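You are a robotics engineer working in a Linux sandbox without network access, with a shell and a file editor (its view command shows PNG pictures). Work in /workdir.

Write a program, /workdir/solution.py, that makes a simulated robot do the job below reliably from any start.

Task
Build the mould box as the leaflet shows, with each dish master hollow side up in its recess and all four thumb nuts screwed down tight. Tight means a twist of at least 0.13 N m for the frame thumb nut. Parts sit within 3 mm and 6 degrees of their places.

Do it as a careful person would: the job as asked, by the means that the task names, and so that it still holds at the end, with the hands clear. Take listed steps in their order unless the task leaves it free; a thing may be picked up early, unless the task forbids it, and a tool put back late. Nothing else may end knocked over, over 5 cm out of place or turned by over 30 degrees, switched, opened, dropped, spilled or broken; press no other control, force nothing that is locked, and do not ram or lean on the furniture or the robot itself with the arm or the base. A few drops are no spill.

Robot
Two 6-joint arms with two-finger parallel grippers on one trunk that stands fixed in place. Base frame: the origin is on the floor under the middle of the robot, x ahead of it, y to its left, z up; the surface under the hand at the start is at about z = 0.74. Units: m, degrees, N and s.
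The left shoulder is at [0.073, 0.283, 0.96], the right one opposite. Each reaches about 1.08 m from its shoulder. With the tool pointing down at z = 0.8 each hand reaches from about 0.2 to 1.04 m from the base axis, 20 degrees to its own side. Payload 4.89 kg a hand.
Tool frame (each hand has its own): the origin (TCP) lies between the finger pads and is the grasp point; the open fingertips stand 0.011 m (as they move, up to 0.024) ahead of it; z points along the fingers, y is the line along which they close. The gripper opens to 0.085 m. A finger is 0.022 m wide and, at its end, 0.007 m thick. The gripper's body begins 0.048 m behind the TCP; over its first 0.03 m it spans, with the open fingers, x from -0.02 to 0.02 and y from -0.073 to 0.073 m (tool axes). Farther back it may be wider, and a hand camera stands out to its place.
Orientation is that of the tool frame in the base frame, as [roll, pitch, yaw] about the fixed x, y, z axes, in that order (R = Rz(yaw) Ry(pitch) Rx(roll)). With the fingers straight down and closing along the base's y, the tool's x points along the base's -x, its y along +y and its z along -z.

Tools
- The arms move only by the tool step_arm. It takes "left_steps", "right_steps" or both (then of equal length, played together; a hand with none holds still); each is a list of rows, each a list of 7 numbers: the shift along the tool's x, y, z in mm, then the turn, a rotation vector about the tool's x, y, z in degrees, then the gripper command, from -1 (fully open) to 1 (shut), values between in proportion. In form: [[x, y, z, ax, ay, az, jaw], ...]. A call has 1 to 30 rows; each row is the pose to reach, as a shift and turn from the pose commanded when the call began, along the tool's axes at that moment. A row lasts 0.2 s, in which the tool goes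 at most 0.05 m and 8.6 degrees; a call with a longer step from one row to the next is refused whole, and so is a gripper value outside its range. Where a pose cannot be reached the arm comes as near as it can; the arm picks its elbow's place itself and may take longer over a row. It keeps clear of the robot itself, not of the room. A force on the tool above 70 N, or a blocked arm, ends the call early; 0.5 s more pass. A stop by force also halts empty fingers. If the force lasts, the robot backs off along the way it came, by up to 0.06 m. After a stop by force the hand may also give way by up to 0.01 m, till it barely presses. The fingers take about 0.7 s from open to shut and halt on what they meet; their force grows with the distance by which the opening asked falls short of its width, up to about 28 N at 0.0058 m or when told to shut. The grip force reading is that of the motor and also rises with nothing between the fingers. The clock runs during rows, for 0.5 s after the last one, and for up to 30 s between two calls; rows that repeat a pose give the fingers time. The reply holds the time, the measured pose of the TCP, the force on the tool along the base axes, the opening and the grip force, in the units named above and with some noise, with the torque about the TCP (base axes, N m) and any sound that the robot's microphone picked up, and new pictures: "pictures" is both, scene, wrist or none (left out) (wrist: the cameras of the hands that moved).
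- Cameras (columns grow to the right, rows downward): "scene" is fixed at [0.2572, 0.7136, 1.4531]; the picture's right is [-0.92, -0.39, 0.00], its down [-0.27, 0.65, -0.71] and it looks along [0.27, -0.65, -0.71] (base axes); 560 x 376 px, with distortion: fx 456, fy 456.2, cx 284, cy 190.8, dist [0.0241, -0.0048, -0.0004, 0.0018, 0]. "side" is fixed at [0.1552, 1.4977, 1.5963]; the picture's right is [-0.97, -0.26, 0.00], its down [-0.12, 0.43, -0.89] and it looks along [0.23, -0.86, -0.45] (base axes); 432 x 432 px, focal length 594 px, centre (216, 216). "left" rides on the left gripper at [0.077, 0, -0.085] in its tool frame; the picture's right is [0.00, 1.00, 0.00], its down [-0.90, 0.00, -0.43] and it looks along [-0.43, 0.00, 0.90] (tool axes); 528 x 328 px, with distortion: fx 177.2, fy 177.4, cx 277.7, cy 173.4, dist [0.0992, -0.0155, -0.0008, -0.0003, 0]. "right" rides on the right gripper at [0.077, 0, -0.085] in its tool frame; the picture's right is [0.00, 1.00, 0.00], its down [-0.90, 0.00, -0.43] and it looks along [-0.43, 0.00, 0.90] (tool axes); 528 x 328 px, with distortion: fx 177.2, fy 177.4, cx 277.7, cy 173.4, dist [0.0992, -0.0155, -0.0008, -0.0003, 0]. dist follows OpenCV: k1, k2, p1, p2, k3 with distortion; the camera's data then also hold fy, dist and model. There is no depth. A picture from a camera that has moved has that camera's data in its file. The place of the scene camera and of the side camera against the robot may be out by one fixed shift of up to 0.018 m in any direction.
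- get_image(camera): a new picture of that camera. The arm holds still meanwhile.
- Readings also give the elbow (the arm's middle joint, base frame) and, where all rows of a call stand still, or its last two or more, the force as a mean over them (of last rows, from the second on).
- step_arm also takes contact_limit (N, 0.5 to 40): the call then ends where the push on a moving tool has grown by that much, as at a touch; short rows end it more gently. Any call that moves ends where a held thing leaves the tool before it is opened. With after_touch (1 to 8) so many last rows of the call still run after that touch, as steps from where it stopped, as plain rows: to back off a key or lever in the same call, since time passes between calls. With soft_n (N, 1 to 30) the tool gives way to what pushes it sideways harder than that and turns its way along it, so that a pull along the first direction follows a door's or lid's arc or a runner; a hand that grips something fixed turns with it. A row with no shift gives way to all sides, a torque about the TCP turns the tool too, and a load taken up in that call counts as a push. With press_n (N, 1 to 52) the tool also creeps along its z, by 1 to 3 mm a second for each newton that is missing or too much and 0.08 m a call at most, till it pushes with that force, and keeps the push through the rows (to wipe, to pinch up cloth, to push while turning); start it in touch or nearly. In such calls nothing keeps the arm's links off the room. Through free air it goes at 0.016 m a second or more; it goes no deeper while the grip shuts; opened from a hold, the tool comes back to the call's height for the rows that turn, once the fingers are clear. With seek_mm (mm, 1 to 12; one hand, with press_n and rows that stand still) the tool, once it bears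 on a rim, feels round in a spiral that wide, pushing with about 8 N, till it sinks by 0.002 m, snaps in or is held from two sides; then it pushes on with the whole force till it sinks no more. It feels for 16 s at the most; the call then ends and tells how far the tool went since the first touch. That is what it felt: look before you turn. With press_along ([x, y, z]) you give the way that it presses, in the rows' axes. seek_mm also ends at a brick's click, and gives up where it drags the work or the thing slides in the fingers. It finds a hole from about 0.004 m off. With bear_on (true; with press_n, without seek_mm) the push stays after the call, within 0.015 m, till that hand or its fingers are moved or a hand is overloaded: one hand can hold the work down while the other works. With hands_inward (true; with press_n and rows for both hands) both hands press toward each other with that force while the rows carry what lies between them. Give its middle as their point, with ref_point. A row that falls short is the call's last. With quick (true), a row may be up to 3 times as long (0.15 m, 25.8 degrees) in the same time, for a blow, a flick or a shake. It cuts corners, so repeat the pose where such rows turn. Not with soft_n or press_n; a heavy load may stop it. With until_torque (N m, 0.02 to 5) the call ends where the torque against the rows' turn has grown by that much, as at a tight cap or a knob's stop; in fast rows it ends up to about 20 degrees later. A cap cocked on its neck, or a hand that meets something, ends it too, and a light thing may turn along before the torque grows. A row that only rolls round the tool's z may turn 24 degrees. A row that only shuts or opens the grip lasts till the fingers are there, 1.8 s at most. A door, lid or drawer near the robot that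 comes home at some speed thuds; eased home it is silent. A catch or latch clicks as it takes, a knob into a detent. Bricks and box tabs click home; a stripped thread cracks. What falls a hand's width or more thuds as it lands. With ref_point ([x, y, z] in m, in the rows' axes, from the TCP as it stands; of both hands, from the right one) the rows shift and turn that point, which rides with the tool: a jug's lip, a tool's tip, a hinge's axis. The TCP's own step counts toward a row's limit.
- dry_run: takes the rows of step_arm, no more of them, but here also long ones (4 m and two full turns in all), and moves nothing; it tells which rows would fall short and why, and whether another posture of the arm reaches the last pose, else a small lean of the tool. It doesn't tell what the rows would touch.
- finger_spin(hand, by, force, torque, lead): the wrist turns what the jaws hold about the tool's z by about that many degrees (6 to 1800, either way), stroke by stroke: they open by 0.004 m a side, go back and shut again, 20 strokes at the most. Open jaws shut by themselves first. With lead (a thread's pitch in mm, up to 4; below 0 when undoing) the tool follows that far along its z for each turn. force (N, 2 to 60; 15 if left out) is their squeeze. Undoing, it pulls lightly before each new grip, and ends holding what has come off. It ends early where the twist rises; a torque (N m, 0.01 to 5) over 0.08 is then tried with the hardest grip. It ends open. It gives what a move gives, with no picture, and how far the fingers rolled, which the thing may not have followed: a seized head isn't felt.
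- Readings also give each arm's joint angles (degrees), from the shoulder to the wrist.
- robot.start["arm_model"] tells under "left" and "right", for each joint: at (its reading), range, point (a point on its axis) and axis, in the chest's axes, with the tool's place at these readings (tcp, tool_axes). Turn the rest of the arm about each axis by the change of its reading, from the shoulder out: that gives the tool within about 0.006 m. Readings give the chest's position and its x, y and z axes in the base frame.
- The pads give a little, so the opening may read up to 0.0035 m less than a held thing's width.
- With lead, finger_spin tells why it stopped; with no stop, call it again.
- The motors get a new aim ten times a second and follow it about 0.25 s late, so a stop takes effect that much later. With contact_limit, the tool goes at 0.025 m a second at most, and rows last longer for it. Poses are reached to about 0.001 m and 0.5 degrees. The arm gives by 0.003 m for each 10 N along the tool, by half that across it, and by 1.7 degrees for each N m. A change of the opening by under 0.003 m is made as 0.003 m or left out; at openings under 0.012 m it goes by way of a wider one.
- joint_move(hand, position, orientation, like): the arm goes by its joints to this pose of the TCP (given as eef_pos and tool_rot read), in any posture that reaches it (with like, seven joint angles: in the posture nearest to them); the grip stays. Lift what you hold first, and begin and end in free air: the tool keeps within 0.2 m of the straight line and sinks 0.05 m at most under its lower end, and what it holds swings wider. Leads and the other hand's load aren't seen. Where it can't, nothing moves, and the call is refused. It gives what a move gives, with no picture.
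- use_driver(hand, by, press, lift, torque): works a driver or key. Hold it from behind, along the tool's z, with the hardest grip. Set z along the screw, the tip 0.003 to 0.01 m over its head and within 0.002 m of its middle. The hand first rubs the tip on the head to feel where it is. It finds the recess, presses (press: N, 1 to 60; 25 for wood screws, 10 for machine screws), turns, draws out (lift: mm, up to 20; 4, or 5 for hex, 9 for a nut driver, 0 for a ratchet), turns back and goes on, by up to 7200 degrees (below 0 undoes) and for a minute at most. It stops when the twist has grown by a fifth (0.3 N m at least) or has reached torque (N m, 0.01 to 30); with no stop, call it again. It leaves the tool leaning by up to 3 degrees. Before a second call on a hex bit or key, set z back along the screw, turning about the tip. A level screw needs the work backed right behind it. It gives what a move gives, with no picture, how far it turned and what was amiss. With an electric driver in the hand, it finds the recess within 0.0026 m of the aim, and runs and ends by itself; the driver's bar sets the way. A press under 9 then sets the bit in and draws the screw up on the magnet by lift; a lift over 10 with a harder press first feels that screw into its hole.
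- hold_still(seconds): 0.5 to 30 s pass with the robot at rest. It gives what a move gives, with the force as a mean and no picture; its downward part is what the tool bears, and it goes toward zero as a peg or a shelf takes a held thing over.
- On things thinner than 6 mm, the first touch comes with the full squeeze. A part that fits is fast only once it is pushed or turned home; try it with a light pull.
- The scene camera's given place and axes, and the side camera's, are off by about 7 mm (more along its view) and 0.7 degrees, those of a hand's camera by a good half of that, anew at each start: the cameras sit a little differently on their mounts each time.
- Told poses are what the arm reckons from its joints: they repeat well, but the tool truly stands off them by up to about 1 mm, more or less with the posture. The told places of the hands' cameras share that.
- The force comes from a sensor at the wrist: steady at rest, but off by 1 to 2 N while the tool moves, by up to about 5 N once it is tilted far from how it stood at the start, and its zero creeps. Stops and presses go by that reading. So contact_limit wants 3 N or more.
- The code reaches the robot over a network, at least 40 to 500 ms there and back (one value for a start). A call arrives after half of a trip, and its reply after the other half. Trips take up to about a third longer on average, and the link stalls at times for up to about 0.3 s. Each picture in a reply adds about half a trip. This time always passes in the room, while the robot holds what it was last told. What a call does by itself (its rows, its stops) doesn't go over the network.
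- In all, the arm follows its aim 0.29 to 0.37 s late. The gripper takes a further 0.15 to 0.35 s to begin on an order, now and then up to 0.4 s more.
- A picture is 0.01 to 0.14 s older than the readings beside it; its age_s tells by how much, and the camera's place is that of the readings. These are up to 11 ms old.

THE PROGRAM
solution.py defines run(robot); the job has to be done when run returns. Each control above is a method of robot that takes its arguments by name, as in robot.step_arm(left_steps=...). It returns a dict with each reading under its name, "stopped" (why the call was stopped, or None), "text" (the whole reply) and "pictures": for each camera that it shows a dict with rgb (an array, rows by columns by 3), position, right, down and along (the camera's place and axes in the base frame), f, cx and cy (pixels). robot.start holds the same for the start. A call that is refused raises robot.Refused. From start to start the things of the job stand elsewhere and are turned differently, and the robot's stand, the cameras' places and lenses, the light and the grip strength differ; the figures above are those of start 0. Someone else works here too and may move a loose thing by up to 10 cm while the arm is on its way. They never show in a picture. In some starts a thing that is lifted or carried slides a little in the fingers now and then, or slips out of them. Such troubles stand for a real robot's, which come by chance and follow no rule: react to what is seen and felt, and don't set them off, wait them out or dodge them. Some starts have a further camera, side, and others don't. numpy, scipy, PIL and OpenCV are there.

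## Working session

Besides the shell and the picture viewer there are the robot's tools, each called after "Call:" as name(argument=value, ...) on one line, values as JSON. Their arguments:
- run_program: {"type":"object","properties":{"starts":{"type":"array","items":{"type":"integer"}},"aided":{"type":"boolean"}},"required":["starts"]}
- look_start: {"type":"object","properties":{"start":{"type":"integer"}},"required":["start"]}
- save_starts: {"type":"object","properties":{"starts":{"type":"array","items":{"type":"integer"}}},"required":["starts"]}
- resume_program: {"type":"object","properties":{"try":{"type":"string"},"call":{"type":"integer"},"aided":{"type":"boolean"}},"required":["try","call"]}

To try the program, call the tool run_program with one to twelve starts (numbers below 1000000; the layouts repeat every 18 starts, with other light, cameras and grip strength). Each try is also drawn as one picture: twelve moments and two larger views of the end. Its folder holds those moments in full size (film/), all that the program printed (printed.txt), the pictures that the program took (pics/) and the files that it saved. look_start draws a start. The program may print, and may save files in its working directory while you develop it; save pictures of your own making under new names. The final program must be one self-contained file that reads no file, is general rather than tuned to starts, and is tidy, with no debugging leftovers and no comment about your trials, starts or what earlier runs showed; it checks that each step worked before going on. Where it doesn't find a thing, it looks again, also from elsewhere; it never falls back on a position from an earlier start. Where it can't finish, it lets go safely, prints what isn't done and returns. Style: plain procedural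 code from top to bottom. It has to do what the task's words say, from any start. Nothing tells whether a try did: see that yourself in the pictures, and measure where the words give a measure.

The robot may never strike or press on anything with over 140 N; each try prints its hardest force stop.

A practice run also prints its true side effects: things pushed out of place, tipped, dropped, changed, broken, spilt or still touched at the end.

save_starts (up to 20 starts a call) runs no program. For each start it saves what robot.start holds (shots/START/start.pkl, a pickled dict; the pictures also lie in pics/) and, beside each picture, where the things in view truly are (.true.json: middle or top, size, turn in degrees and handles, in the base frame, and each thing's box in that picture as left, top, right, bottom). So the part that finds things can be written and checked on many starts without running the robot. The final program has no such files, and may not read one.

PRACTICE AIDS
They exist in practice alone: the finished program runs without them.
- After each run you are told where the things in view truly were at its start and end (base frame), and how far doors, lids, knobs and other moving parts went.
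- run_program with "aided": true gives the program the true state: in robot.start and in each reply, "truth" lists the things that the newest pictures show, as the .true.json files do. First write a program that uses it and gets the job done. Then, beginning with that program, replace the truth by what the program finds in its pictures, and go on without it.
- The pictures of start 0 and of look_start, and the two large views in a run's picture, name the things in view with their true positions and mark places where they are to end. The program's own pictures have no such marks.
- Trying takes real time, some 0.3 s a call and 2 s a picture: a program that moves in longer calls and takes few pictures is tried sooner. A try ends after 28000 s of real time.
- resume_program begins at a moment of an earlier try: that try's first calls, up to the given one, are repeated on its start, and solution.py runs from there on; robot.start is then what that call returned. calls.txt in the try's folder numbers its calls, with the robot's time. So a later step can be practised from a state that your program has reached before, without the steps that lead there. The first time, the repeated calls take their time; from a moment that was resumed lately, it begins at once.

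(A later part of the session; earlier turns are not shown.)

```bash
cd /workdir && cat src/00_head.py src/10_geometry.py src/20_shapes.py src/30_motion.py
```

```text
"""Builds the mould box as its leaflet shows: dishes, dividers, corner posts, walls, top frame, thumb nuts."""
import heapq
from contextlib import suppress
from functools import cache
from itertools import permutations, product
from types import SimpleNamespace

import cv2
import numpy as np
from scipy import ndimage
from scipy.spatial import ConvexHull, cKDTree
from scipy.spatial.transform import Rotation

HANDS = ("left", "right")
UP = np.array([0.0, 0.0, 1.0])
TOOL_DOWN = np.diag([-1.0, 1.0, -1.0])
OPEN = 85.0
TABLE = 740.0
MAT = TABLE + 9
BASE_TOP = MAT + 22
ABOVE_ALL = BASE_TOP + 88
NEAREST = 340.0
BERTH = 160.0
LEVEL = (8, 8, 0.3, 0.05, 0.05, 2)

world = SimpleNamespace()


class Trouble(Exception):
    """A step has not worked."""


MISHAPS = (Trouble, ValueError, cv2.error)


# ---------------------------------------------------------------- poses (4 x 4 matrices, millimetres, degrees)

def unit(v):
    v = np.asarray(v, float)
    return v / np.maximum(np.linalg.norm(v, axis=-1, keepdims=True), 1e-12)


def make_pose(place=(0, 0, 0), axes=None):
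    pose = np.eye(4)
    pose[:3, 3] = place
    if axes is not None:
        pose[:3, :3] = axes
    return pose


def spin(vector):
    return Rotation.from_rotvec(vector, degrees=True).as_matrix()


def spin_of(axes):
    return Rotation.from_matrix(axes[:3, :3]).as_rotvec(degrees=True)


def flat(x=0, y=0, z=0, yaw=0):
    return make_pose((x, y, z), spin((0, 0, yaw)))


def inverse(pose):
    return make_pose(-pose[:3, :3].T @ pose[:3, 3], pose[:3, :3].T)


def carry(pose, points):
    return np.asarray(points, float) @ pose[:3, :3].T + pose[:3, 3]


def nudged(pose, change):
    """Shifts a pose and turns it about its own origin, both along the room's axes."""
    return make_pose(pose[:3, 3] + change[:3], spin(change[3:]) @ pose[:3, :3])


def shifted(pose, shift):
    return make_pose(pose[:3, 3] + shift, pose[:3, :3])


def raised(pose, height):
    return shifted(pose, (0, 0, height))


def difference(pose, other):
    """The change that takes other to pose."""
    return np.r_[pose[:3, 3] - other[:3, 3], spin_of(pose[:3, :3] @ other[:3, :3].T)]


def yaw_of(pose):
    return np.degrees(np.arctan2(pose[1, 0] - pose[0, 1], pose[0, 0] + pose[1, 1]))


def tilt_of(pose):
    return np.degrees(np.arccos(np.clip(pose[2, 2], -1, 1)))


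def wrap(angle, period=360):
    return (angle + period / 2) % period - period / 2


# ---------------------------------------------------------------- shapes
# An edge row holds a point, the edge's direction, the normals of its two faces, and 1 where it is only an outline.

def polygon(sides, inradius, x=0, y=0):
    angle = 2 * np.pi * (np.arange(sides) + 0.5) / sides
    return np.c_[np.cos(angle), np.sin(angle)] * inradius / np.cos(np.pi / sides) + (x, y)


def oblong(half_x, half_y, x=0, y=0):
    return np.array([[1, 1], [-1, 1], [-1, -1], [1, -1]]) * (half_x, half_y) + (x, y)


def at_height(outline, z):
    return np.c_[outline, np.full(len(outline), float(z))]


def edge(start, end, normal, other_normal, pitch, outline_only=0):
    count = max(1, int(round(np.linalg.norm(end - start) / pitch)))
    points = start + (end - start) * ((np.arange(count) + 0.5) / count)[:, None]
    return np.c_[points, np.tile(np.r_[unit(end - start), normal, other_normal, outline_only], (count, 1))]


def side_normals(outline):
    along = unit(np.roll(outline, -1, 0) - outline)
    return np.c_[along[:, 1], -along[:, 0], np.zeros(len(outline))]


def ring(outline, z, normals, other_normals, pitch):
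    corners = at_height(outline, z)
    normals, other_normals = np.broadcast_to(normals, corners.shape), np.broadcast_to(other_normals, corners.shape)
    return np.vstack([edge(a, b, n, m, pitch) for a, b, n, m in zip(corners, np.roll(corners, -1, 0), normals, other_normals)])


def prism_edges(outline, low, high, pitch):
    out, smooth = side_normals(outline), int(len(outline) >= 24)
    uprights = [edge(a, b, n, m, pitch, smooth)
                for a, b, n, m in zip(at_height(outline, low), at_height(outline, high), out, np.roll(out, 1, 0))]
    return np.vstack([ring(outline, high, UP, out, pitch), ring(outline, low, -UP, out, pitch)] + uprights)


def pit_edges(outline, top, depth, pitch):
    inward = -side_normals(outline)
    return np.vstack([ring(outline, top, UP, UP, pitch), ring(outline, top - depth, inward, inward, pitch)])


def moved_edges(pose, edges):
    turned = [edges[:, k:k + 3] @ pose[:3, :3].T for k in (3, 6, 9)]
    return np.column_stack([carry(pose, edges[:, :3])] + turned + [edges[:, 12]])


def solid(corners):
    """A convex body, as its bounding planes."""
    planes = ConvexHull(corners).equations
    return planes[np.unique(planes.round(4), axis=0, return_index=True)[1]]


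def prism_corners(outline, low, high):
    return np.vstack([at_height(outline, low), at_height(outline, high)])


def prism_solid(outline, low, high):
    return solid(prism_corners(outline, low, high))


def moved_solids(pose, solids, grow=0.0):
    back = inverse(pose)
    return [planes @ back - (0, 0, 0, grow) for planes in solids]


def hidden(points, eye, solids):
    """Which of the points lie behind one of the solids, as seen from the eye."""
    covered, sight = np.zeros(len(points), bool), eye - points
    for planes in solids:
        gap, rate = points @ planes[:, :3].T + planes[:, 3], sight @ planes[:, :3].T
        meet = -gap / np.where(abs(rate) < 1e-9, 1e-9, rate)
        enter = np.where(rate < -1e-9, meet, 0).max(1).clip(0)
        leave = np.where(rate >= -1e-9, meet, 1).min(1).clip(None, 1)
        covered |= enter < leave
    return covered


def clearance(points, solids):
    """How far the nearest of the points stays outside the solids; below zero it is inside."""
    if not len(points) or not solids:
        return 99.0
    return min((points @ planes[:, :3].T + planes[:, 3]).max(1).min() for planes in solids)


# ---------------------------------------------------------------- the parts of the kit

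def make_shape(edges, solids, corners, sides, colour=None, hollow=False):
    return SimpleNamespace(edges=edges, solids=solids, corners=corners, sides=sides, colour=colour, hollow=hollow)


def dish_shape(sides, inradius, colour):
    outline = polygon(sides, inradius)
    edges = np.vstack([prism_edges(polygon(sides, inradius - 0.15), -12, 12, 1.5), ring(polygon(sides, inradius - 5), 12, UP, UP, 1.5)])
    return make_shape(edges, [prism_solid(outline, -12, 12)], prism_corners(outline[::1 + sides // 24], -12, 12), sides, colour, True)


def post_shape():
    side = np.array([[12.85, -3.4], [8.1, -3.4], [8.1, 3.4], [12.85, 3.4], [12.85, 12.85]])
    outline = np.vstack([side @ spin((0, 0, turn))[:2, :2].T for turn in (0, 90, 180, 270)])
    bore = polygon(16, 3.3)
    edges = np.vstack([prism_edges(outline, -26.8, 26.8, 1.5), ring(bore, 27, UP, UP, 1.5), ring(bore, -27, -UP, -UP, 1.5)])
    bars = [oblong(8, 8)] + [oblong(4.7, 4.7, 8.15 * x, 8.15 * y) for x, y in CORNERS]
    return make_shape(edges, [prism_solid(bar, -26.8, 26.8) for bar in bars], prism_corners(oblong(13, 13), -27, 27), 4, "blue")


def panel_shape(profile, pieces, colour=None):
    """An upright plate 6 mm thick, along its own x."""
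    stand = make_pose(axes=spin((90, 0, 0)))
    edges = moved_edges(stand, prism_edges(np.array(profile, float), -3, 3, 2.0))
    solids = moved_solids(stand, [prism_solid(piece, -3, 3) for piece in pieces])
    return make_shape(edges, solids, carry(stand, prism_corners(np.array(profile, float), -3, 3)), 2, colour)


def divider_shape(tab, notch_on_top, colour):
    feet = [[(x - 10, -17), (x - 10, -23), (x + 10, -23), (x + 10, -17)] for x in (-tab, tab)]
    lower_notch = [] if notch_on_top else [(-3.7, -17), (-3.7, 3), (3.7, 3), (3.7, -17)]
    upper_notch = [(3.7, 23), (3.7, 3), (-3.7, 3), (-3.7, 23)] if notch_on_top else []
    profile = [(-80, -17)] + feet[0] + lower_notch + feet[1] + [(80, -17), (80, 23)] + upper_notch + [(-80, 23)]
    pieces = [oblong(38.2, 20, x, 3) for x in (-41.8, 41.8)] + [oblong(80, 10, 0, -7 if notch_on_top else 13)]
    return panel_shape(profile, pieces + [oblong(10, 4, x, -19) for x in (-tab, tab)], colour)


def frame_shape():
    holes = [ring(polygon(16, 3.8, STUD * x, STUD * y), 4, UP, UP, 1.5) for x, y in CORNERS]
    edges = np.vstack([prism_edges(oblong(100, 100), -4, 4, 2.0), pit_edges(oblong(76, 76), 4, 8, 2.0)] + holes)
    rails = [oblong(100, 12, 0, 88), oblong(100, 12, 0, -88), oblong(12, 100, 88, 0), oblong(12, 100, -88, 0)]
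    return make_shape(edges, [prism_solid(rail, -4, 4) for rail in rails], prism_corners(oblong(100, 100), -4, 4), 4)


def nut_shape():
    """Its edges are rounded, so only its outline and its bore show sharply."""
    outline, bore = polygon(32, 10.6), polygon(16, 3.25)
    rounded = prism_edges(outline, -4.7, 6, 1.5)
    rounded[:, 12] = 1
    corners = np.vstack([prism_corners(1.02 * outline[::2], -5, 5), prism_corners(0.9 * outline[1::4], -6, 6)])
    return make_shape(np.vstack([rounded, ring(bore, 6.2, UP, UP, 1.5)]), [prism_solid(outline, -4.7, 6)], corners, 32, "brass")


def board_shape(half_x, half_y, thickness):
    """The origin is in the middle of its top."""
    outline = oblong(half_x, half_y)
    return make_shape(prism_edges(outline, -thickness, 0, 4.0), [prism_solid(outline, -thickness, 0)], prism_corners(outline, -thickness, 0), 2)


def rack_shape():
    rack, ends = board_shape(147, 93.5, 15), np.r_[-147, np.add.outer(SLOTS, (-4, 4)).ravel(), 147]
    rack.solids = [prism_solid(oblong((b - a) / 2, 93.5, (a + b) / 2), -15, 0) for a, b in ends.reshape(-1, 2)]
    rack.edges = np.vstack([rack.edges] + [pit_edges(oblong(4, 84, x), 0, SLOT_DEPTH, 4.0) for x in SLOTS])
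    return rack


def base_shape():
    """The origin is in the middle of the plate's top."""
    recesses = [polygon(48, 24.3, -40, 40), polygon(6, 23.3, 40, 40), polygon(4, 21.3, -40, -40), polygon(3, 15.3, 46.5, -42)]
    slots = [oblong(11, 4, x, 0) for x in (-50, 50)] + [oblong(4, 11, 0, y) for y in (-35, 35)]
    pockets = [oblong(14, 14, STUD * x, STUD * y) for x, y in CORNERS]
    edges = np.vstack([prism_edges(oblong(108, 108), -14, 0, 2.0)] + [pit_edges(pit, 0, depth, 2.0) for pits, depth in ((recesses, 5), (slots, 6), (pockets, 4)) for pit in pits])
    rods = [prism_edges(polygon(24, 2.9, STUD * x, STUD * y), 0, STUD_TOP, 2.0) for x, y in CORNERS]
    studs = [prism_solid(polygon(6, 2.6, STUD * x, STUD * y), 0, STUD_TOP) for x, y in CORNERS]
    return make_shape(np.vstack([edges] + [rod[rod[:, 12] > 0] for rod in rods]), [prism_solid(oblong(108, 108), -22, -6.5)] + studs, prism_corners(oblong(108, 108), -22, 0), 1)


CORNERS = ((1, 1), (-1, 1), (-1, -1), (1, -1))
STUD, STUD_TOP = 85.0, 64.0
SLOTS, SLOT_DEPTH = np.arange(-130, 131, 52), 14.0
SHAPES = {
    "mat": board_shape(170, 400, 9),
    "rack": rack_shape(),
    "block": board_shape(12, 12, 12),
    "base": base_shape(),
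    "round dish": dish_shape(48, 23, "red"),
    "hexagonal dish": dish_shape(6, 22, "yellow"),
    "square dish": dish_shape(4, 20, "green"),
    "triangular dish": dish_shape(3, 14, "purple"),
    "orange divider": divider_shape(50, True, "orange"),
    "teal divider": divider_shape(35, False, "teal"),
    "post": post_shape(),
    "wall": panel_shape(oblong(76.5, 25), [oblong(76.5, 25)]),
    "frame": frame_shape(),
    "nut": nut_shape(),
}


def fingertip(opening):
    """How far the fingertips stand ahead of the grasp point; they swing forward as they close."""
    return np.sqrt(57.5 ** 2 - (opening / 2 - 5.5) ** 2) - 33.2


def gripper_pieces(opening):
    """The corners of the gripper's convex pieces in its tool frame. The last three are the room that its wrist,
    its finger links and its camera sweep on the way in."""
    inner, tip = opening / 2, fingertip(opening)
    pad = [(11, inner + y, tip - z) for y in (0, 7.5) for z in (0, 38)]
    back = [(9.5, inner + y, tip - z) for y in (7, 13.5) for z in (5.5, 40)]
    links = [(14.5, inner + y, tip - z) for y, z in ((1, 37), (13, 37), (31, 44), (34, 52))]
    links += [(20, 70, -66), (20, 70, -88), (20, 7, -88)]
    pieces = [np.array([(x * a, y * side, z) for x, y, z in piece for a in (1, -1)])
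              for piece in (pad, back, links) for side in (1, -1)]
    blocks = ((oblong(18, 22), -90, -48), (polygon(8, 38), -200, -70),
              (polygon(8, 54), -330, -76), (oblong(20, 73), -250, -70), (oblong(32, 28, 68), -250, -72))
    return pieces + [prism_corners(*block) for block in blocks]


@cache
def gripper_solids(opening):
    return [solid(corners) for corners in gripper_pieces(opening)]


# ---------------------------------------------------------------- moving the arms

def command(control, **arguments):
    try:
        reply = getattr(world.robot, control)(**arguments)
    except world.robot.Refused as refusal:
        raise Trouble(f"the robot refuses: {refusal}") from refusal
    world.now.update(reply)
    return reply


def tool(hand):
    axes = Rotation.from_euler("xyz", world.now[hand + "_tool_rot"], degrees=True).as_matrix()
    return make_pose(1000 * np.array(world.now[hand + "_eef_pos"]), axes)


def opening_of(hand):
    return 1000 * world.now[hand + "_gripper_width"]


def force_on(hand):
    return np.array(world.now[hand + "_ft_force"])


def pointing_down(place, heading=0, lean=0):
    """A tool pose; at heading 0 the camera is on the robot's side, and a lean below 0 turns its view toward the robot."""
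    return make_pose(place, spin((0, 0, heading)) @ spin((0, -lean, 0)) @ TOOL_DOWN)


def heading_of(pose):
    return yaw_of(pose[:3, :3] @ TOOL_DOWN)


def lean_of(pose):
    return 180 - tilt_of(pose)


def backed(pose, distance):
    return shifted(pose, -distance * pose[:3, 2])


def rows_along(start, stops, pace, turn_pace):
    """Poses from start through the stops, a row apart. The wrist never turns through its back side."""
    poses = []
    for stop in stops:
        turn = heading_of(stop) - heading_of(start)
        swing = difference(stop, make_pose(start[:3, 3], spin((0, 0, turn)) @ start[:3, :3]))
        count = max(1, int(np.ceil(max(np.linalg.norm(swing[:3]) / pace, (abs(turn) + np.linalg.norm(swing[3:])) / turn_pace))))
        for part in np.arange(1, count + 1) / count:
            axes = spin((0, 0, turn * (part - 1))) @ spin(swing[3:] * part) @ spin((0, 0, turn)) @ start[:3, :3]
            poses.append(make_pose(start[:3, 3] + swing[:3] * part, axes))
        start = stop
    return poses


def as_rows(hand, poses):
    back, jaw = inverse(world.aim[hand]), 1 - 2 * world.opening[hand] / OPEN
    return [[float(value) for value in np.r_[(back @ pose)[:3, 3], spin_of(back @ pose), jaw]] for pose in poses]


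def move(hand, *stops, pace=45, turn_pace=8.2, opening=None, rest=0, **options):
    """Takes the tool through the stops. Tells whether it went all the way."""
    if opening is not None:
        world.opening[hand] = float(np.clip(opening, 0, OPEN))
    poses = rows_along(world.aim[hand], stops or [world.aim[hand]], pace, turn_pace)
    poses += poses[-1:] * rest
    while poses:
        batch, poses = poses[:24], poses[24:]
        reply = command("step_arm", **{hand + "_steps": as_rows(hand, batch)}, **options)
        miss = difference(tool(hand), batch[-1])
        short = reply["stopped"] or np.linalg.norm(miss[:3]) > 6
        world.aim[hand] = tool(hand) if short else nudged(batch[-1], 0.2 * miss * (np.linalg.norm(force_on(hand)) < 3))
        if hand in world.holding and opening_of(hand) < world.holding[hand].grasp.width - 4:
            world.lost_at = tool(hand)[:3, 3]
            raise Trouble(f"the {world.holding.pop(hand).kind} has slipped out of the fingers")
        if short:
            return False
    return True


def round_the_box(start, goal):
    """Shifts from the goal that lead round the near side of the open box, so that a load is not carried over it."""
    offsets = np.array([start[:2], goal[:2]]) - world.base.pose[:2, 3]
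    distances, bearings = np.linalg.norm(offsets, axis=1), np.arctan2(offsets[:, 1], -offsets[:, 0])
    if min(*distances, np.linalg.norm(start[:2] - goal[:2])) < 70 or abs(bearings).min() > 2.1:
        return []
    if abs(bearings[1]) > 2.7:
        bearings[1] = np.copysign(bearings[1], bearings[0])
    way = 1 if bearings[1] > bearings[0] else -1
    first, last = (bearings + way * np.arccos(np.minimum(BERTH / distances, 1)) * (1, -1)).clip(-2.1, 2.1)
    return [BERTH * np.array([-np.cos(angle), np.sin(angle)]) - offsets[1] for angle in np.arange(last, first, -0.6 * way)[::-1]]


def overhead(start, goal, load=()):
    """The stops on a way up, across above everything on the table, and down to the goal. Load: corners in the tool frame."""
    corners = np.vstack([*gripper_pieces(20), *gripper_pieces(OPEN), *load])
    hang = max(pose[2, 3] - carry(pose, corners)[:, 2].min() for pose in (start, goal))
    level = max(ABOVE_ALL + hang, min(start[2, 3], goal[2, 3]))
    up, down = ([raised(pose, level - pose[2, 3])] * 2 * int(pose[2, 3] < level - 1) for pose in (start, goal))
    detour = [shift for body in load for shift in round_the_box(*(carry(pose, body).mean(0) for pose in (start, goal)))]
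    return up + [shifted(goal, (*shift, level - goal[2, 3])) for shift in detour] + down + [goal]


def travel(hand, goal):
    load = [carry(plan.held, plan.shape.corners) for holder, plan in world.holding.items() if holder == hand]
    return move(hand, *overhead(world.aim[hand], goal, load), pace=35 if load else 45, rest=1)


def felt_by(hand):
    """The force and the torque (N mm) on the tool at rest."""
    command("hold_still", seconds=0.5)
    return np.r_[force_on(hand), 1000 * np.array(world.now[hand + "_torque"])]


def steer(hand, *goals, **options):
    """A short, fine move: it makes up for what the tool stands off its aim now."""
    offset = difference(world.aim[hand], tool(hand))
    return move(hand, *(nudged(goal, offset) for goal in goals), **options)


def in_reach(hand, stops):
    rows = as_rows(hand, rows_along(world.aim[hand], stops, 400, 60))
    return "fall short" not in world.robot.dry_run(**{hand + "_steps": rows[:30]})["text"]
```

```bash
cd /workdir && dev/build.sh dev/log.py dev/flip.py && cat dev/flip.py dev/log.py && cat src/70_plan.py src/80_handle.py
```

```text
_refit = refit
def refit(thing, views):
    lie = getattr(world, "lie", False)
    if lie: thing.pose = thing.pose @ OVER
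    ok = _refit(thing, views)
    if lie: thing.pose = thing.pose @ OVER
    return ok
def right_it(thing):
    kind = thing.kind; rest = [t for t in things_of(kind) if t is not thing]
    for _ in range(5):
        if leaning(thing) < 30: return thing
        try:
            snapshot(); say("STEP", kind, "tilt %.0f" % tilt_of(thing.pose))
            plan = pick_up(thing, resting_places(kind, thing.pose), grasps_of(kind))
            if plan is None: say("NO PLAN"); continue
            note("relay", plan); set_down(plan, plan.goal)
        except MISHAPS as trouble:
            note("trouble", trouble)
        tidy_up()
        new = [t for t in things_of(kind) if all(t is not r for r in rest)]
        if not new: say("LOST"); return None
        thing = new[-1]
    return thing
def _run(robot):
    wake(robot); take_stock()
    dishes = ["round dish", "square dish", "triangular dish", "hexagonal dish"]
    n = int(abs(world.base.pose[0, 3]) * 10) % 4
    todo = sorted(things_of("nut"), key=awkwardness)[:3] + things_of(dishes[n]) + things_of(dishes[(n + 1) % 4])
    for thing in todo:
        if not any(t is thing for t in world.things): continue
        say("=== MISFLIP", thing.kind)
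        world.lie = True; thing.pose = thing.pose @ OVER
        thing = right_it(thing)
        world.lie = False
        if thing is None: continue
        thing.pose = thing.pose @ OVER
        say("=== RIGHT", thing.kind, "tilt %.0f" % tilt_of(thing.pose))
        thing = right_it(thing)
        say("=== END", None if thing is None else "tilt %.0f" % tilt_of(thing.pose))
    leave()


import pickle, time, traceback
np.set_printoptions(precision=1, suppress=True, linewidth=200)
LOG, OUT = [], open("notes.txt", "w")
CALLS = [0]
def say(*a): print("%5.0f #%d" % (world.now["t"], CALLS[0]), *[("%.2f" % x if isinstance(x, float) else x) for x in a], file=OUT, flush=True)
_look = look
def look(hand):
    v = _look(hand); CALLS[0] += 0; v.truth = world.now.get("truth"); v.t = world.now["t"]; v.mount = world.mount[hand]
    LOG.append(SimpleNamespace(**{**vars(v), "rgb": np.uint8(v.rgb), "hsv": None, "masks": {}})); return v
_command = command
def command(control, **a):
    r = _command(control, **a); CALLS[0] += 1
    if "fingers rolled" in r: world.rolled = getattr(world, "rolled", 0) + r["fingers rolled"]
    if r.get("stopped") and "as much as was asked" not in r["stopped"] and "twist" not in r["stopped"]: say("   stop:", str(r["stopped"])[:200])
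    for k in r:
        if "sound" in k or "heard" in k or "reach" in k: say("   ", k, str(r[k])[:150])
    return r
_in_reach = in_reach
def in_reach(*a):
    CALLS[0] += 1; return _in_reach(*a)
STATES = {}
_fetch = fetch_and_fit
def snapshot():
    STATES[CALLS[0]] = (dict(world.mount), [(t.kind, t.pose, t.seat) for t in world.things], set(world.parked), dict(world.aim), dict(world.opening))
def fetch_and_fit(kind, *a):
    snapshot(); say("STEP", kind); return _fetch(kind, *a)
def note(what, plan, *a):
    if what == "trouble": return say("TROUBLE", plan, "" if isinstance(plan, Trouble) else traceback.format_exc())
    if what == "survey": return say("survey", plan)
    if what == "fallen": return
    if what == "mottle": return say("  mottle", 100 * np.array(plan))
    if what == "about":
        LOG[-4].about = (plan, [(t.kind, t.pose, t.seat) for t in world.things]); return say("  ABOUT", len(LOG) - 4, plan)
    if what == "found": return say("  FOUND", plan, None if a[0] is None else (a[0][:3, 3], "tilt %.0f" % tilt_of(a[0])), a[1])
    if what == "refit": return say("  refit", plan.kind, "view", len(LOG) - 1, a[0][:3, 3], "tilt %.0f" % tilt_of(a[0]), "moved", (a[0] - plan.pose)[:3, 3], a[1])
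    if what == "base":
        LOG[-1].base = plan; return say("    base", difference(plan, world.base.pose), a[0])
    h = plan.hand
    if what in ("plan", "relay"):
        say(what, plan.kind, h, "cost %.0f" % plan.cost, "open", plan.opening, "width %.1f grip %.0f" % (opening_of(h), world.now[h + "_gripper_force"]), "heading %.0f lean %.0f" % (heading_of(tool(h)), lean_of(tool(h))), "-> heading %.0f" % heading_of(plan.goal @ plan.grasp.pose), plan.goal[:3, 3])
    elif what == "gripped":
        LOG[-1].gripped, LOG[-1].held, LOG[-1].kind, LOG[-1].seeming = a[0], plan.held, plan.kind, plan.seeming
        say("  gripped", len(LOG) - 1, difference(plan.held, a[0])[:3], "seeming", difference(plan.seeming, plan.held)[[0, 2, 4]], a[1])
    elif what == "hold":
        LOG[-1].gripped, LOG[-1].held, LOG[-1].kind, LOG[-1].seeming = plan.gripped, plan.held, plan.kind, plan.seeming
        say("  hold", len(LOG) - 1, difference(plan.held, plan.gripped)[:3])
    else:
        say(" ", what, *a, force_on(h), "w %.1f" % opening_of(h))
def dump(name="log.pkl"):
    pickle.dump((LOG, world.mount, [(t.kind, t.pose, t.seat) for t in world.things]), open(name, "wb")); pickle.dump(STATES, open("states.pkl", "wb"))
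_run = run
_search = search
def run(robot):
    try: _run(robot)
    except Exception: say(traceback.format_exc()); raise
    finally: dump()
def search(kind):
    world.searches = getattr(world, "searches", 0) + 1
    if world.searches > 2: raise RuntimeError("too many searches")
    say("SEARCH"); return _search(kind)


# ---------------------------------------------------------------- choosing a hand and a grasp

def pinches_of(kind):
    """Where the fingers may close on a part: (spot, heading, width, how far the tips reach past the spot, cost)."""
    sides = SHAPES[kind].sides
    headings = np.arange(0, 360, max(360 / sides, 15)) + 90
    if kind == "triangular dish":
        return [(spin((0, 0, heading)) @ (0, 7, z), heading + turn, 42, 3, abs(z)) for heading in headings for turn in (0, 180) for z in (0, 4, -4)]
    if "dish" in kind:
        width = {4: 40, 6: 44}.get(sides, 46)
        return [((0, 0, z), heading, width, 3, abs(z)) for heading in headings for z in (0, 4, -4)]
    if kind == "post":
        return [((0, 0, z), heading, 26, reach, 8 - reach) for heading in headings for z in (12, -12) for reach in (8, 0)]
    if kind == "nut":
        return [(spin((0, 0, heading)) @ (x, 0, 0), heading, 22, reach, 3 * (3 - reach) + 2 * abs(x))
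                for heading in headings for reach in (3, 1, -1) for x in (0, 4, -4)]
    if kind == "frame":
        return [(spin((0, 0, heading)) @ (x, 88, 0), heading + turn, 24, reach, abs(x) / 5 + 3 * (11 - reach))
                for heading in headings for turn in (0, 180) for x in (0, 30, -30) for reach in (11, 2.5)]
    return [((-side * x, 0, 15), 90 - 90 * side, 6, 8, 60 * (x != 21)) for side in (1, -1) for x in (21, 55, -21, -55)]


@cache
def grasps_of(kind):
    grasps = []
    for spot, heading, width, reach, cost in pinches_of(kind):
        for lean in np.arange(-30, 31, 15) if kind in PANELS else np.arange(-180, 180, 15):
            depth = reach + 4 * abs(np.sin(np.radians(lean))) * (kind != "nut")
            pose = backed(pointing_down(spot, heading, lean), fingertip(width) - depth)
            grasps.append(SimpleNamespace(pose=pose, width=width, cost=cost, straight=lean == 0))
    if kind == "nut":
        # With the fingers' lowest corners, for a nut that lies cone up and has to be swung onto its rim.
        lows = [backed(pointing_down((0, 0, -10.5), heading, lean), fingertip(22) - 10) for heading in range(0, 360, 15) for lean in (135, -135)]
        grasps += [SimpleNamespace(pose=pose, width=22, cost=0, straight=False) for pose in lows]
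    return grasps


def grasps_across(kind):
    """The grasps across the width of a panel that lies on its face."""
    grasps, edges = [], SHAPES[kind].edges
    for x in np.outer((1, -1), {"wall": (0, 25, 50), "orange divider": (22, 50), "teal divider": (0, 35, 62)}[kind]).flat:
        heights = edges[abs(edges[:, 0] - x) < 11, 2]
        width, spot = np.ptp(heights), (x, 0, (heights.min() + heights.max()) / 2)
        for face, heading, reach in product((90, -90), (0, 180), (8, 4, 1.5)):
            pose = make_pose(spot, spin((face, 0, 0))) @ backed(pointing_down((0, 0, 0), heading), fingertip(width) - reach)
            grasps.append(SimpleNamespace(pose=pose, width=width, cost=2 * (8 - reach) + abs(abs(x) - 35) / 5))
    return grasps


def strain(hand, poses):
    """How awkward tool poses are for an arm; infinite where it is no use trying, or where the forearm's end would come too low."""
    wrist = poses[..., :3, 3] - 220 * poses[..., :3, 2]
    ahead, aside = wrist[..., 0] - 60, wrist[..., 1] - 420 * SIDE[hand]
    radius = np.hypot(ahead, aside)
    bearing = np.arctan2(aside, ahead) + SIDE[hand] * 136 / radius
    pitch = np.arctan2(poses[..., 0, 2] * np.cos(bearing) + poses[..., 1, 2] * np.sin(bearing), -poses[..., 2, 2])
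    lean = np.degrees(np.arccos(np.clip(-poses[..., 2, 2], -1, 1)))
    turn = abs(np.degrees(np.arctan2(-poses[..., 1, 0] - poses[..., 0, 1], poses[..., 1, 1] - poses[..., 0, 0])))
    cost = lean + np.maximum(radius - 760, 0) / 4 + np.maximum(320 - radius, 0) / 4 + turn / 15 + np.maximum(turn - 100, 0) / 2
    across = -SIDE[hand] * wrist[..., 1]
    cost += np.clip(260 - wrist[..., 0], 0, 30) * abs(poses[..., 0, 1]) + np.maximum(across - 240, 0) / 3
    possible = (lean < 62) & (turn < 140) & (radius < 900) & (radius > 258) & (across < 350)
    return np.where(possible & (wrist[..., 2] - 100 * np.sin(pitch) > ABOVE_ALL + 10), cost, np.inf)


def room_for(pose, opening, but=None):
    """The gripper's least distance from the table, the leaflet and the things about it."""
    corners = carry(pose, np.vstack(gripper_pieces(opening)))
    room = min(corners[:, 2].min() - TABLE, clearance(corners, [leaflet()]) + 20)
    for thing in neighbours(pose[:3, 3], 130 + lean_of(pose), but):
        points = carry(inverse(pose) @ thing.pose, thing.shape.edges[:, :3])
        room = min(room, clearance(corners, moved_solids(thing.pose, thing.shape.solids)),
                   clearance(points[points[:, 2] < 40], gripper_solids(round(opening))))
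    return room


def crowding(room):
    return np.inf if room < 0.8 else 25 * max(0, 1 / room - 1 / 7)


def approach_of(thing, grasp):
    """The opening with which to come down on a part, and how tight it is there."""
    pose = thing.pose @ grasp.pose
    shut = room_for(pose, grasp.width, thing)
    return min((crowding(min(shut, room_for(pose, grasp.width + spare, thing))) + 2 * (16 - spare), grasp.width + spare) for spare in (16, 11, 7))


def plan_move(thing, goals, grasps, hands):
    """The best way to take a part to one of the goals, each a pose and a cost; None if there is no way."""
    poses, queue = np.array([grasp.pose for grasp in grasps]), []
    targets = [(goal, turn, cost) for goal, cost in goals for turn in same_looking(thing.kind)]
    for hand in hands:
        first = strain(hand, thing.pose @ poses) + [grasp.cost for grasp in grasps] + 3 * (hand in world.parked)
        for mishap in world.mishaps:
            first += 25 * (abs(thing.pose @ poses - mishap)[:, :3] * (30, 30, 30, 1) < 5).all((1, 2))
        for number, (goal, turn, cost) in enumerate(targets):
            costs = first + 1.5 * strain(hand, goal @ turn @ poses) + cost
            queue += [(costs[which], False, hand, which, number) for which in np.flatnonzero(np.isfinite(costs))]
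    heapq.heapify(queue)
    approaches, releases, refused = {}, {}, {hand: [] for hand in hands}
    while queue:
        cost, checked, hand, which, number = heapq.heappop(queue)
        if len(refused[hand]) > 40:
            continue
        grasp, goal = grasps[which], targets[number][0] @ targets[number][1]
        pick, place = thing.pose @ grasp.pose, goal @ grasp.pose
        key = place.round(1).tobytes()
        if not checked:
            if which not in approaches:
                approaches[which] = approach_of(thing, grasp)
            if key not in releases and np.isfinite(approaches[which][0]):
                releases[key] = crowding(min(room_for(place, grasp.width + spare, thing) for spare in (0, 8)))
            if np.isfinite(approaches[which][0]) and np.isfinite(releases[key]):
                heapq.heappush(queue, (cost + approaches[which][0] + releases[key], True, hand, which, number))
        elif not any(np.linalg.norm(difference(pose, bad)) < 12 for bad in refused[hand] for pose in (pick, place)):
            use(hand)
            way_in = overhead(world.aim[hand], standoff(pick)) + [pick]
            if not in_reach(hand, way_in):
                refused[hand].append(pick)
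            elif not in_reach(hand, way_in + overhead(pick, place, [carry(inverse(grasp.pose), thing.shape.corners)]) + [standoff(place)]):
                refused[hand].append(place)
            else:
                return SimpleNamespace(hand=hand, grasp=grasp, opening=approaches[which][1], goal=goal, target=targets[number], cost=cost)
    return None


def free_spots(half_length, size):
    """The three best spots on the mat, within both arms' reach, for a thing that long along x and that thick: (cost, pose)."""
    core, spots = [(x, 0, z) for x in np.linspace(-half_length, half_length, 9) for z in (7, 16)], []
    for x, y, yaw in product(range(-130, 131, 20), range(-180, 361, 20), (0, 90) if half_length else (0,)):
        spot = world.mat.pose @ flat(x, y, 0, yaw)
        near = [other for other in neighbours(spot[:3, 3], 90 + half_length) if other.kind != "mat"]
        room = clearance(carry(spot, core), [planes for other in near for planes in moved_solids(other.pose, other.shape.solids)]) - size
        cost = max(strain(hand, pointing_down(spot[:3, 3])) for hand in HANDS) + 2 * max(0, 50 - room)
        if room > 15 and np.isfinite(cost) and abs(x) + half_length * (yaw == 0) < 165:
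            spots.append((cost + abs(y) / 40, spot))
    return sorted(spots, key=lambda pair: pair[0])[:9:4]


def resting_places(kind, pose):
    """Where a part may stand upright, or on its side if it has to be turned over: (pose, cost).
    A squat part may be let go leaning, as it tips the rest of the way. One with no room to be turned is first moved as it lies."""
    shape, goals = SHAPES[kind], []
    size = np.linalg.norm(shape.corners[:, :2], axis=1).max()
    if kind in PANELS:
        return [(raised(spot, -shape.corners[:, 2].min()), cost) for cost, spot in free_spots(size, 3)]
    spots, squat = free_spots(0, size), kind not in ("post", "frame")
    if squat and tilt_of(pose) > 120:
        tilts = {105: 0, 180: 400}
    else:
        tilts = {0: 0} | ({40: 40} if squat else {}) | ({90: 400} if 60 < tilt_of(pose) < 120 else {})
    for tilt, turn in product(tilts, range(0, 360 // shape.sides, 30)):
        lies = make_pose(axes=spin((0, tilt, 0))) @ flat(yaw=turn)
        height = (tilt > 60) - carry(lies, shape.corners)[:, 2].min()
        yaws = range(0, 360 if tilt % 180 else 1, 30)
        goals += [(spot @ flat(0, 0, height, yaw) @ lies, cost + tilts[tilt]) for cost, spot in spots for yaw in yaws]
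    return goals


# ---------------------------------------------------------------- picking up and setting down

FIRM, LOOSE = (1.5, 0.4, 0.05, 0.05, 0.05, 0.2), (3, 0.4, 3, 0.2, 6, 0.3)


def refit(thing, views):
    """Measures a loose thing anew. Tells whether it is still there."""
    shape, others = thing.shape, screens_at(thing.pose[:3, 3], thing)
    if thing.kind in SMALL_PARTS:
        pose, mark = find_coloured(views, shape, thing.pose[:3, 3], others)
        pose = flat_side_up(views, pose, thing.pose) if thing.kind == "nut" else pose
    else:
        guesses = [thing.pose @ flat(x, y) for x in (0, -4, 4, -8, 8) for y in (0, -3, 3)]
        fits = [fit(views, shape, guess, (3, 3, 0.03, 0.02, 0.02, 1), (4, 3, 2, 1.5), others) for guess in guesses]
        pose, mark = max(fits, key=lambda pair: sum(agreement(view, shape, pair[0], others) for view in views))
    note("refit", thing, pose, mark)
    if mark < 0.4 or np.linalg.norm(pose[:3, 3] - thing.pose[:3, 3]) > 30 or (thing.kind in SMALL_PARTS and not stands_free(shape, pose, others)):
        return False
    thing.pose = min((pose @ turn for turn in same_looking(thing.kind)), key=lambda way: np.linalg.norm(difference(way, thing.pose)[3:]))
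    return True


def standoff(pose):
    """The pose backed off till the fingertips are above anything that may stand on the table."""
    return backed(pose, max(40, (MAT + 85 - pose[2, 3]) / -pose[2, 2]))


def side_view(hand, thing, pose):
    """A second view of a thing, from well beside the one that the given tool pose has."""
    first_eye, middle = (pose @ world.mount[hand])[:3, 3], thing.pose[:3, 3]
    stations, costs = [], []
    for heading in range(-90, 91, 30):
        station = pointing_down((max(middle[0], NEAREST), middle[1], ABOVE_ALL + 25), heading)
        eye = (station @ world.mount[hand])[:3, 3]
        screened = hidden(carry(thing.pose, thing.shape.corners), eye, screens_at(middle, thing)).mean()
        stations.append(station)
        costs.append(strain(hand, station) + crowding(room_for(station, OPEN) - 10) + 60 * screened
                     - min(np.linalg.norm((eye - first_eye)[:2]), 120) / 3)
    return view_from(hand, stations[np.argmin(costs)])


def pick_up(thing, goals, grasps, hands=HANDS):
    """Takes a part so that it can go to one of the goals. Gives the plan, or None if there is no way."""
    plan = plan_move(thing, goals, grasps, hands)
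    if plan is None:
        return None
    hand = plan.hand
    world.opening[hand] = OPEN
    views = [side_view(hand, thing, standoff(thing.pose @ plan.grasp.pose))]
    for _ in range(3):
        over = standoff(thing.pose @ plan.grasp.pose)
        views.append(view_from(hand, over))
        shown = [view for view in views if shows(view, thing.pose[:3, 3], screens_at(thing.pose[:3, 3], thing))] or views
        if not refit(thing, shown[:1] + shown[1:][-1:]):
            lose(thing)
            raise Trouble(f"the {thing.kind} is not where it was")
        notice(views, thing)
        plan = plan_move(thing, goals, grasps, [hand])
        if plan is None:
            return None
        if np.linalg.norm(difference(standoff(thing.pose @ plan.grasp.pose), over)) < 35:
            break
    grip = thing.pose @ plan.grasp.pose
    move(hand, standoff(grip), pace=12, opening=plan.opening, rest=3)
    if not steer(hand, backed(grip, 25), grip, pace=5, contact_limit=6):
        move(hand, standoff(grip), pace=15)
        world.mishaps.append(grip)
        raise Trouble(f"the fingers met something on the way to the {thing.kind}")
    plan.kind, plan.shape, plan.source = thing.kind, thing.shape, thing.pose
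    close_on(plan, thing.pose)
    forget(thing)
    move(hand, raised(world.aim[hand], 20), pace=7)
    return plan


def view_in_hand(hand):
    """The hand's view, and the same in the tool's own frame."""
    view = look(hand)
    return view, SimpleNamespace(**{**vars(view), "tool": np.eye(4)})


def close_on(plan, pose):
    """Grips the part that has this pose, and notes how it looks in the fingers."""
    hand, centred = plan.hand, inverse(plan.grasp.pose)
    move(hand, opening=0)
    if abs(opening_of(hand) - plan.grasp.width + 0.5) > 3:
        note("missed", plan)
        world.mishaps.append(world.aim[hand])
        let_go(hand, plan.opening)
        raise Trouble(f"the grip missed the {plan.kind}")
    guess = nudged(centred, difference(inverse(tool(hand)) @ pose, centred) * (1, 0, 1, 0, 1, 0))
    inside = view_in_hand(hand)[1]
    plan.held = plan.gripped = fit([inside], plan.shape, guess, FIRM, (3, 2, 1.5))[0]
    plan.seeming = fit([inside], plan.shape, plan.held, LOOSE, (2, 1.5))[0]
    note("gripped", plan, guess, agreement(inside, plan.shape, plan.held))
    world.holding[hand] = plan


def let_go(hand, opening):
    world.holding.pop(hand, None)
    move(hand, opening=opening)
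    move(hand, backed(world.aim[hand], 30), pace=8)
    move(hand, standoff(world.aim[hand]), pace=20, rest=1)


def measure_hold(plan):
    """Finds how the part sits in the fingers: as it was gripped, unless it now looks otherwise. Gives the view.
    A panel is seen edge-on, so only touch can tell that it has slid."""
    view, inside = view_in_hand(plan.hand)
    if plan.kind not in PANELS:
        slides = [make_pose((x, 0, z), spin((0, turn, 0))) @ plan.seeming for x in (0, -4, 4) for z in (0, 5, 10) for turn in (0, -7, 7)]
        fits = [fit([inside], plan.shape, guess, LOOSE, (4, 3, 2, 1.5))[0] for guess in slides]
        seeming = max(fits, key=lambda pose: agreement(inside, plan.shape, pose))
        change, gain = difference(seeming, plan.seeming), agreement(inside, plan.shape, seeming) - agreement(inside, plan.shape, plan.seeming)
        if gain > 0.12 and np.linalg.norm(change[[0, 2, 4]]) > 2:
            note("slid", plan, change, gain)
            plan.gripped, plan.seeming = nudged(plan.gripped, change), seeming
    plan.held = fit([inside], plan.shape, plan.gripped, FIRM, (2, 1.5))[0]
    note("hold", plan)
    return view


def set_down(plan, goal):
    """Lowers a part at the goal till it touches, lets it go, and sees how it has come to rest."""
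    hand = plan.hand
    travel(hand, raised(goal @ inverse(plan.held), 30))
    measure_hold(plan)
    steer(hand, raised(goal @ inverse(plan.held), 15), raised(goal @ inverse(plan.held), -80), pace=4, contact_limit=3)
    thing = add_thing(plan.kind, raised(tool(hand) @ plan.held, goal[2, 3] - (tool(hand) @ plan.held)[2, 3]))
    let_go(hand, plan.grasp.width + 14)
    move(hand, opening=OPEN)
    if not refit(thing, [look(hand), side_view(hand, thing, world.aim[hand])]):
        lose(thing)


def put_aside(plan):
    """Sets the held part down on a free spot, or else where it came from."""
    hand, back = plan.hand, inverse(plan.held)
    goals = [(goal @ turn, cost) for goal, cost in resting_places(plan.kind, tool(hand) @ plan.held) for turn in same_looking(plan.kind)]
    goals.sort(key=lambda pair: pair[1] + strain(hand, pair[0] @ back))
    fitting = (goal for goal, _ in goals[:40] if strain(hand, goal @ back) < np.inf and room_for(goal @ back, plan.grasp.width + 14) > 1
               and in_reach(hand, overhead(world.aim[hand], goal @ back)))
    set_down(plan, next(fitting, plan.source))


def meeting_place(giver):
    """Where a panel changes hands: its face toward the one hand, its top toward the other."""
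    return make_pose((480, 0, TABLE + 210), spin((45 * SIDE[giver], 0, 0)))


def hand_over(plan):
    """The other hand takes a panel that is held across its width by its faces, and stands it up."""
    giver, taker = plan.hand, other_than(plan.hand)
    travel(giver, plan.goal @ inverse(plan.held))
    panel = tool(giver) @ plan.held
    pinches = [turn @ backed(pointing_down((x, 0, 15)), fingertip(6) - 8) for turn in same_looking(plan.kind) for x in range(-60, 61, 5)]
    pinch = min((pinch for pinch in pinches if abs(pinch[0, 3] - plan.grasp.pose[0, 3]) > 54),
                key=lambda pinch: strain(taker, panel @ pinch) + abs(pinch[0, 3]))
    taken = SimpleNamespace(**{**vars(plan), "hand": taker, "opening": 40, "grasp": SimpleNamespace(pose=pinch, width=6)})
    world.parked.discard(taker)
    move(taker, backed(panel @ pinch, 60), opening=taken.opening, rest=1)
    if not steer(taker, panel @ pinch, pace=5, contact_limit=5):
        let_go(taker, taken.opening)
        use(giver)
        raise Trouble(f"the other hand does not get to the {plan.kind}")
    close_on(taken, panel)
    let_go(giver, OPEN - 10)
    use(taker)
    put_aside(taken)
```

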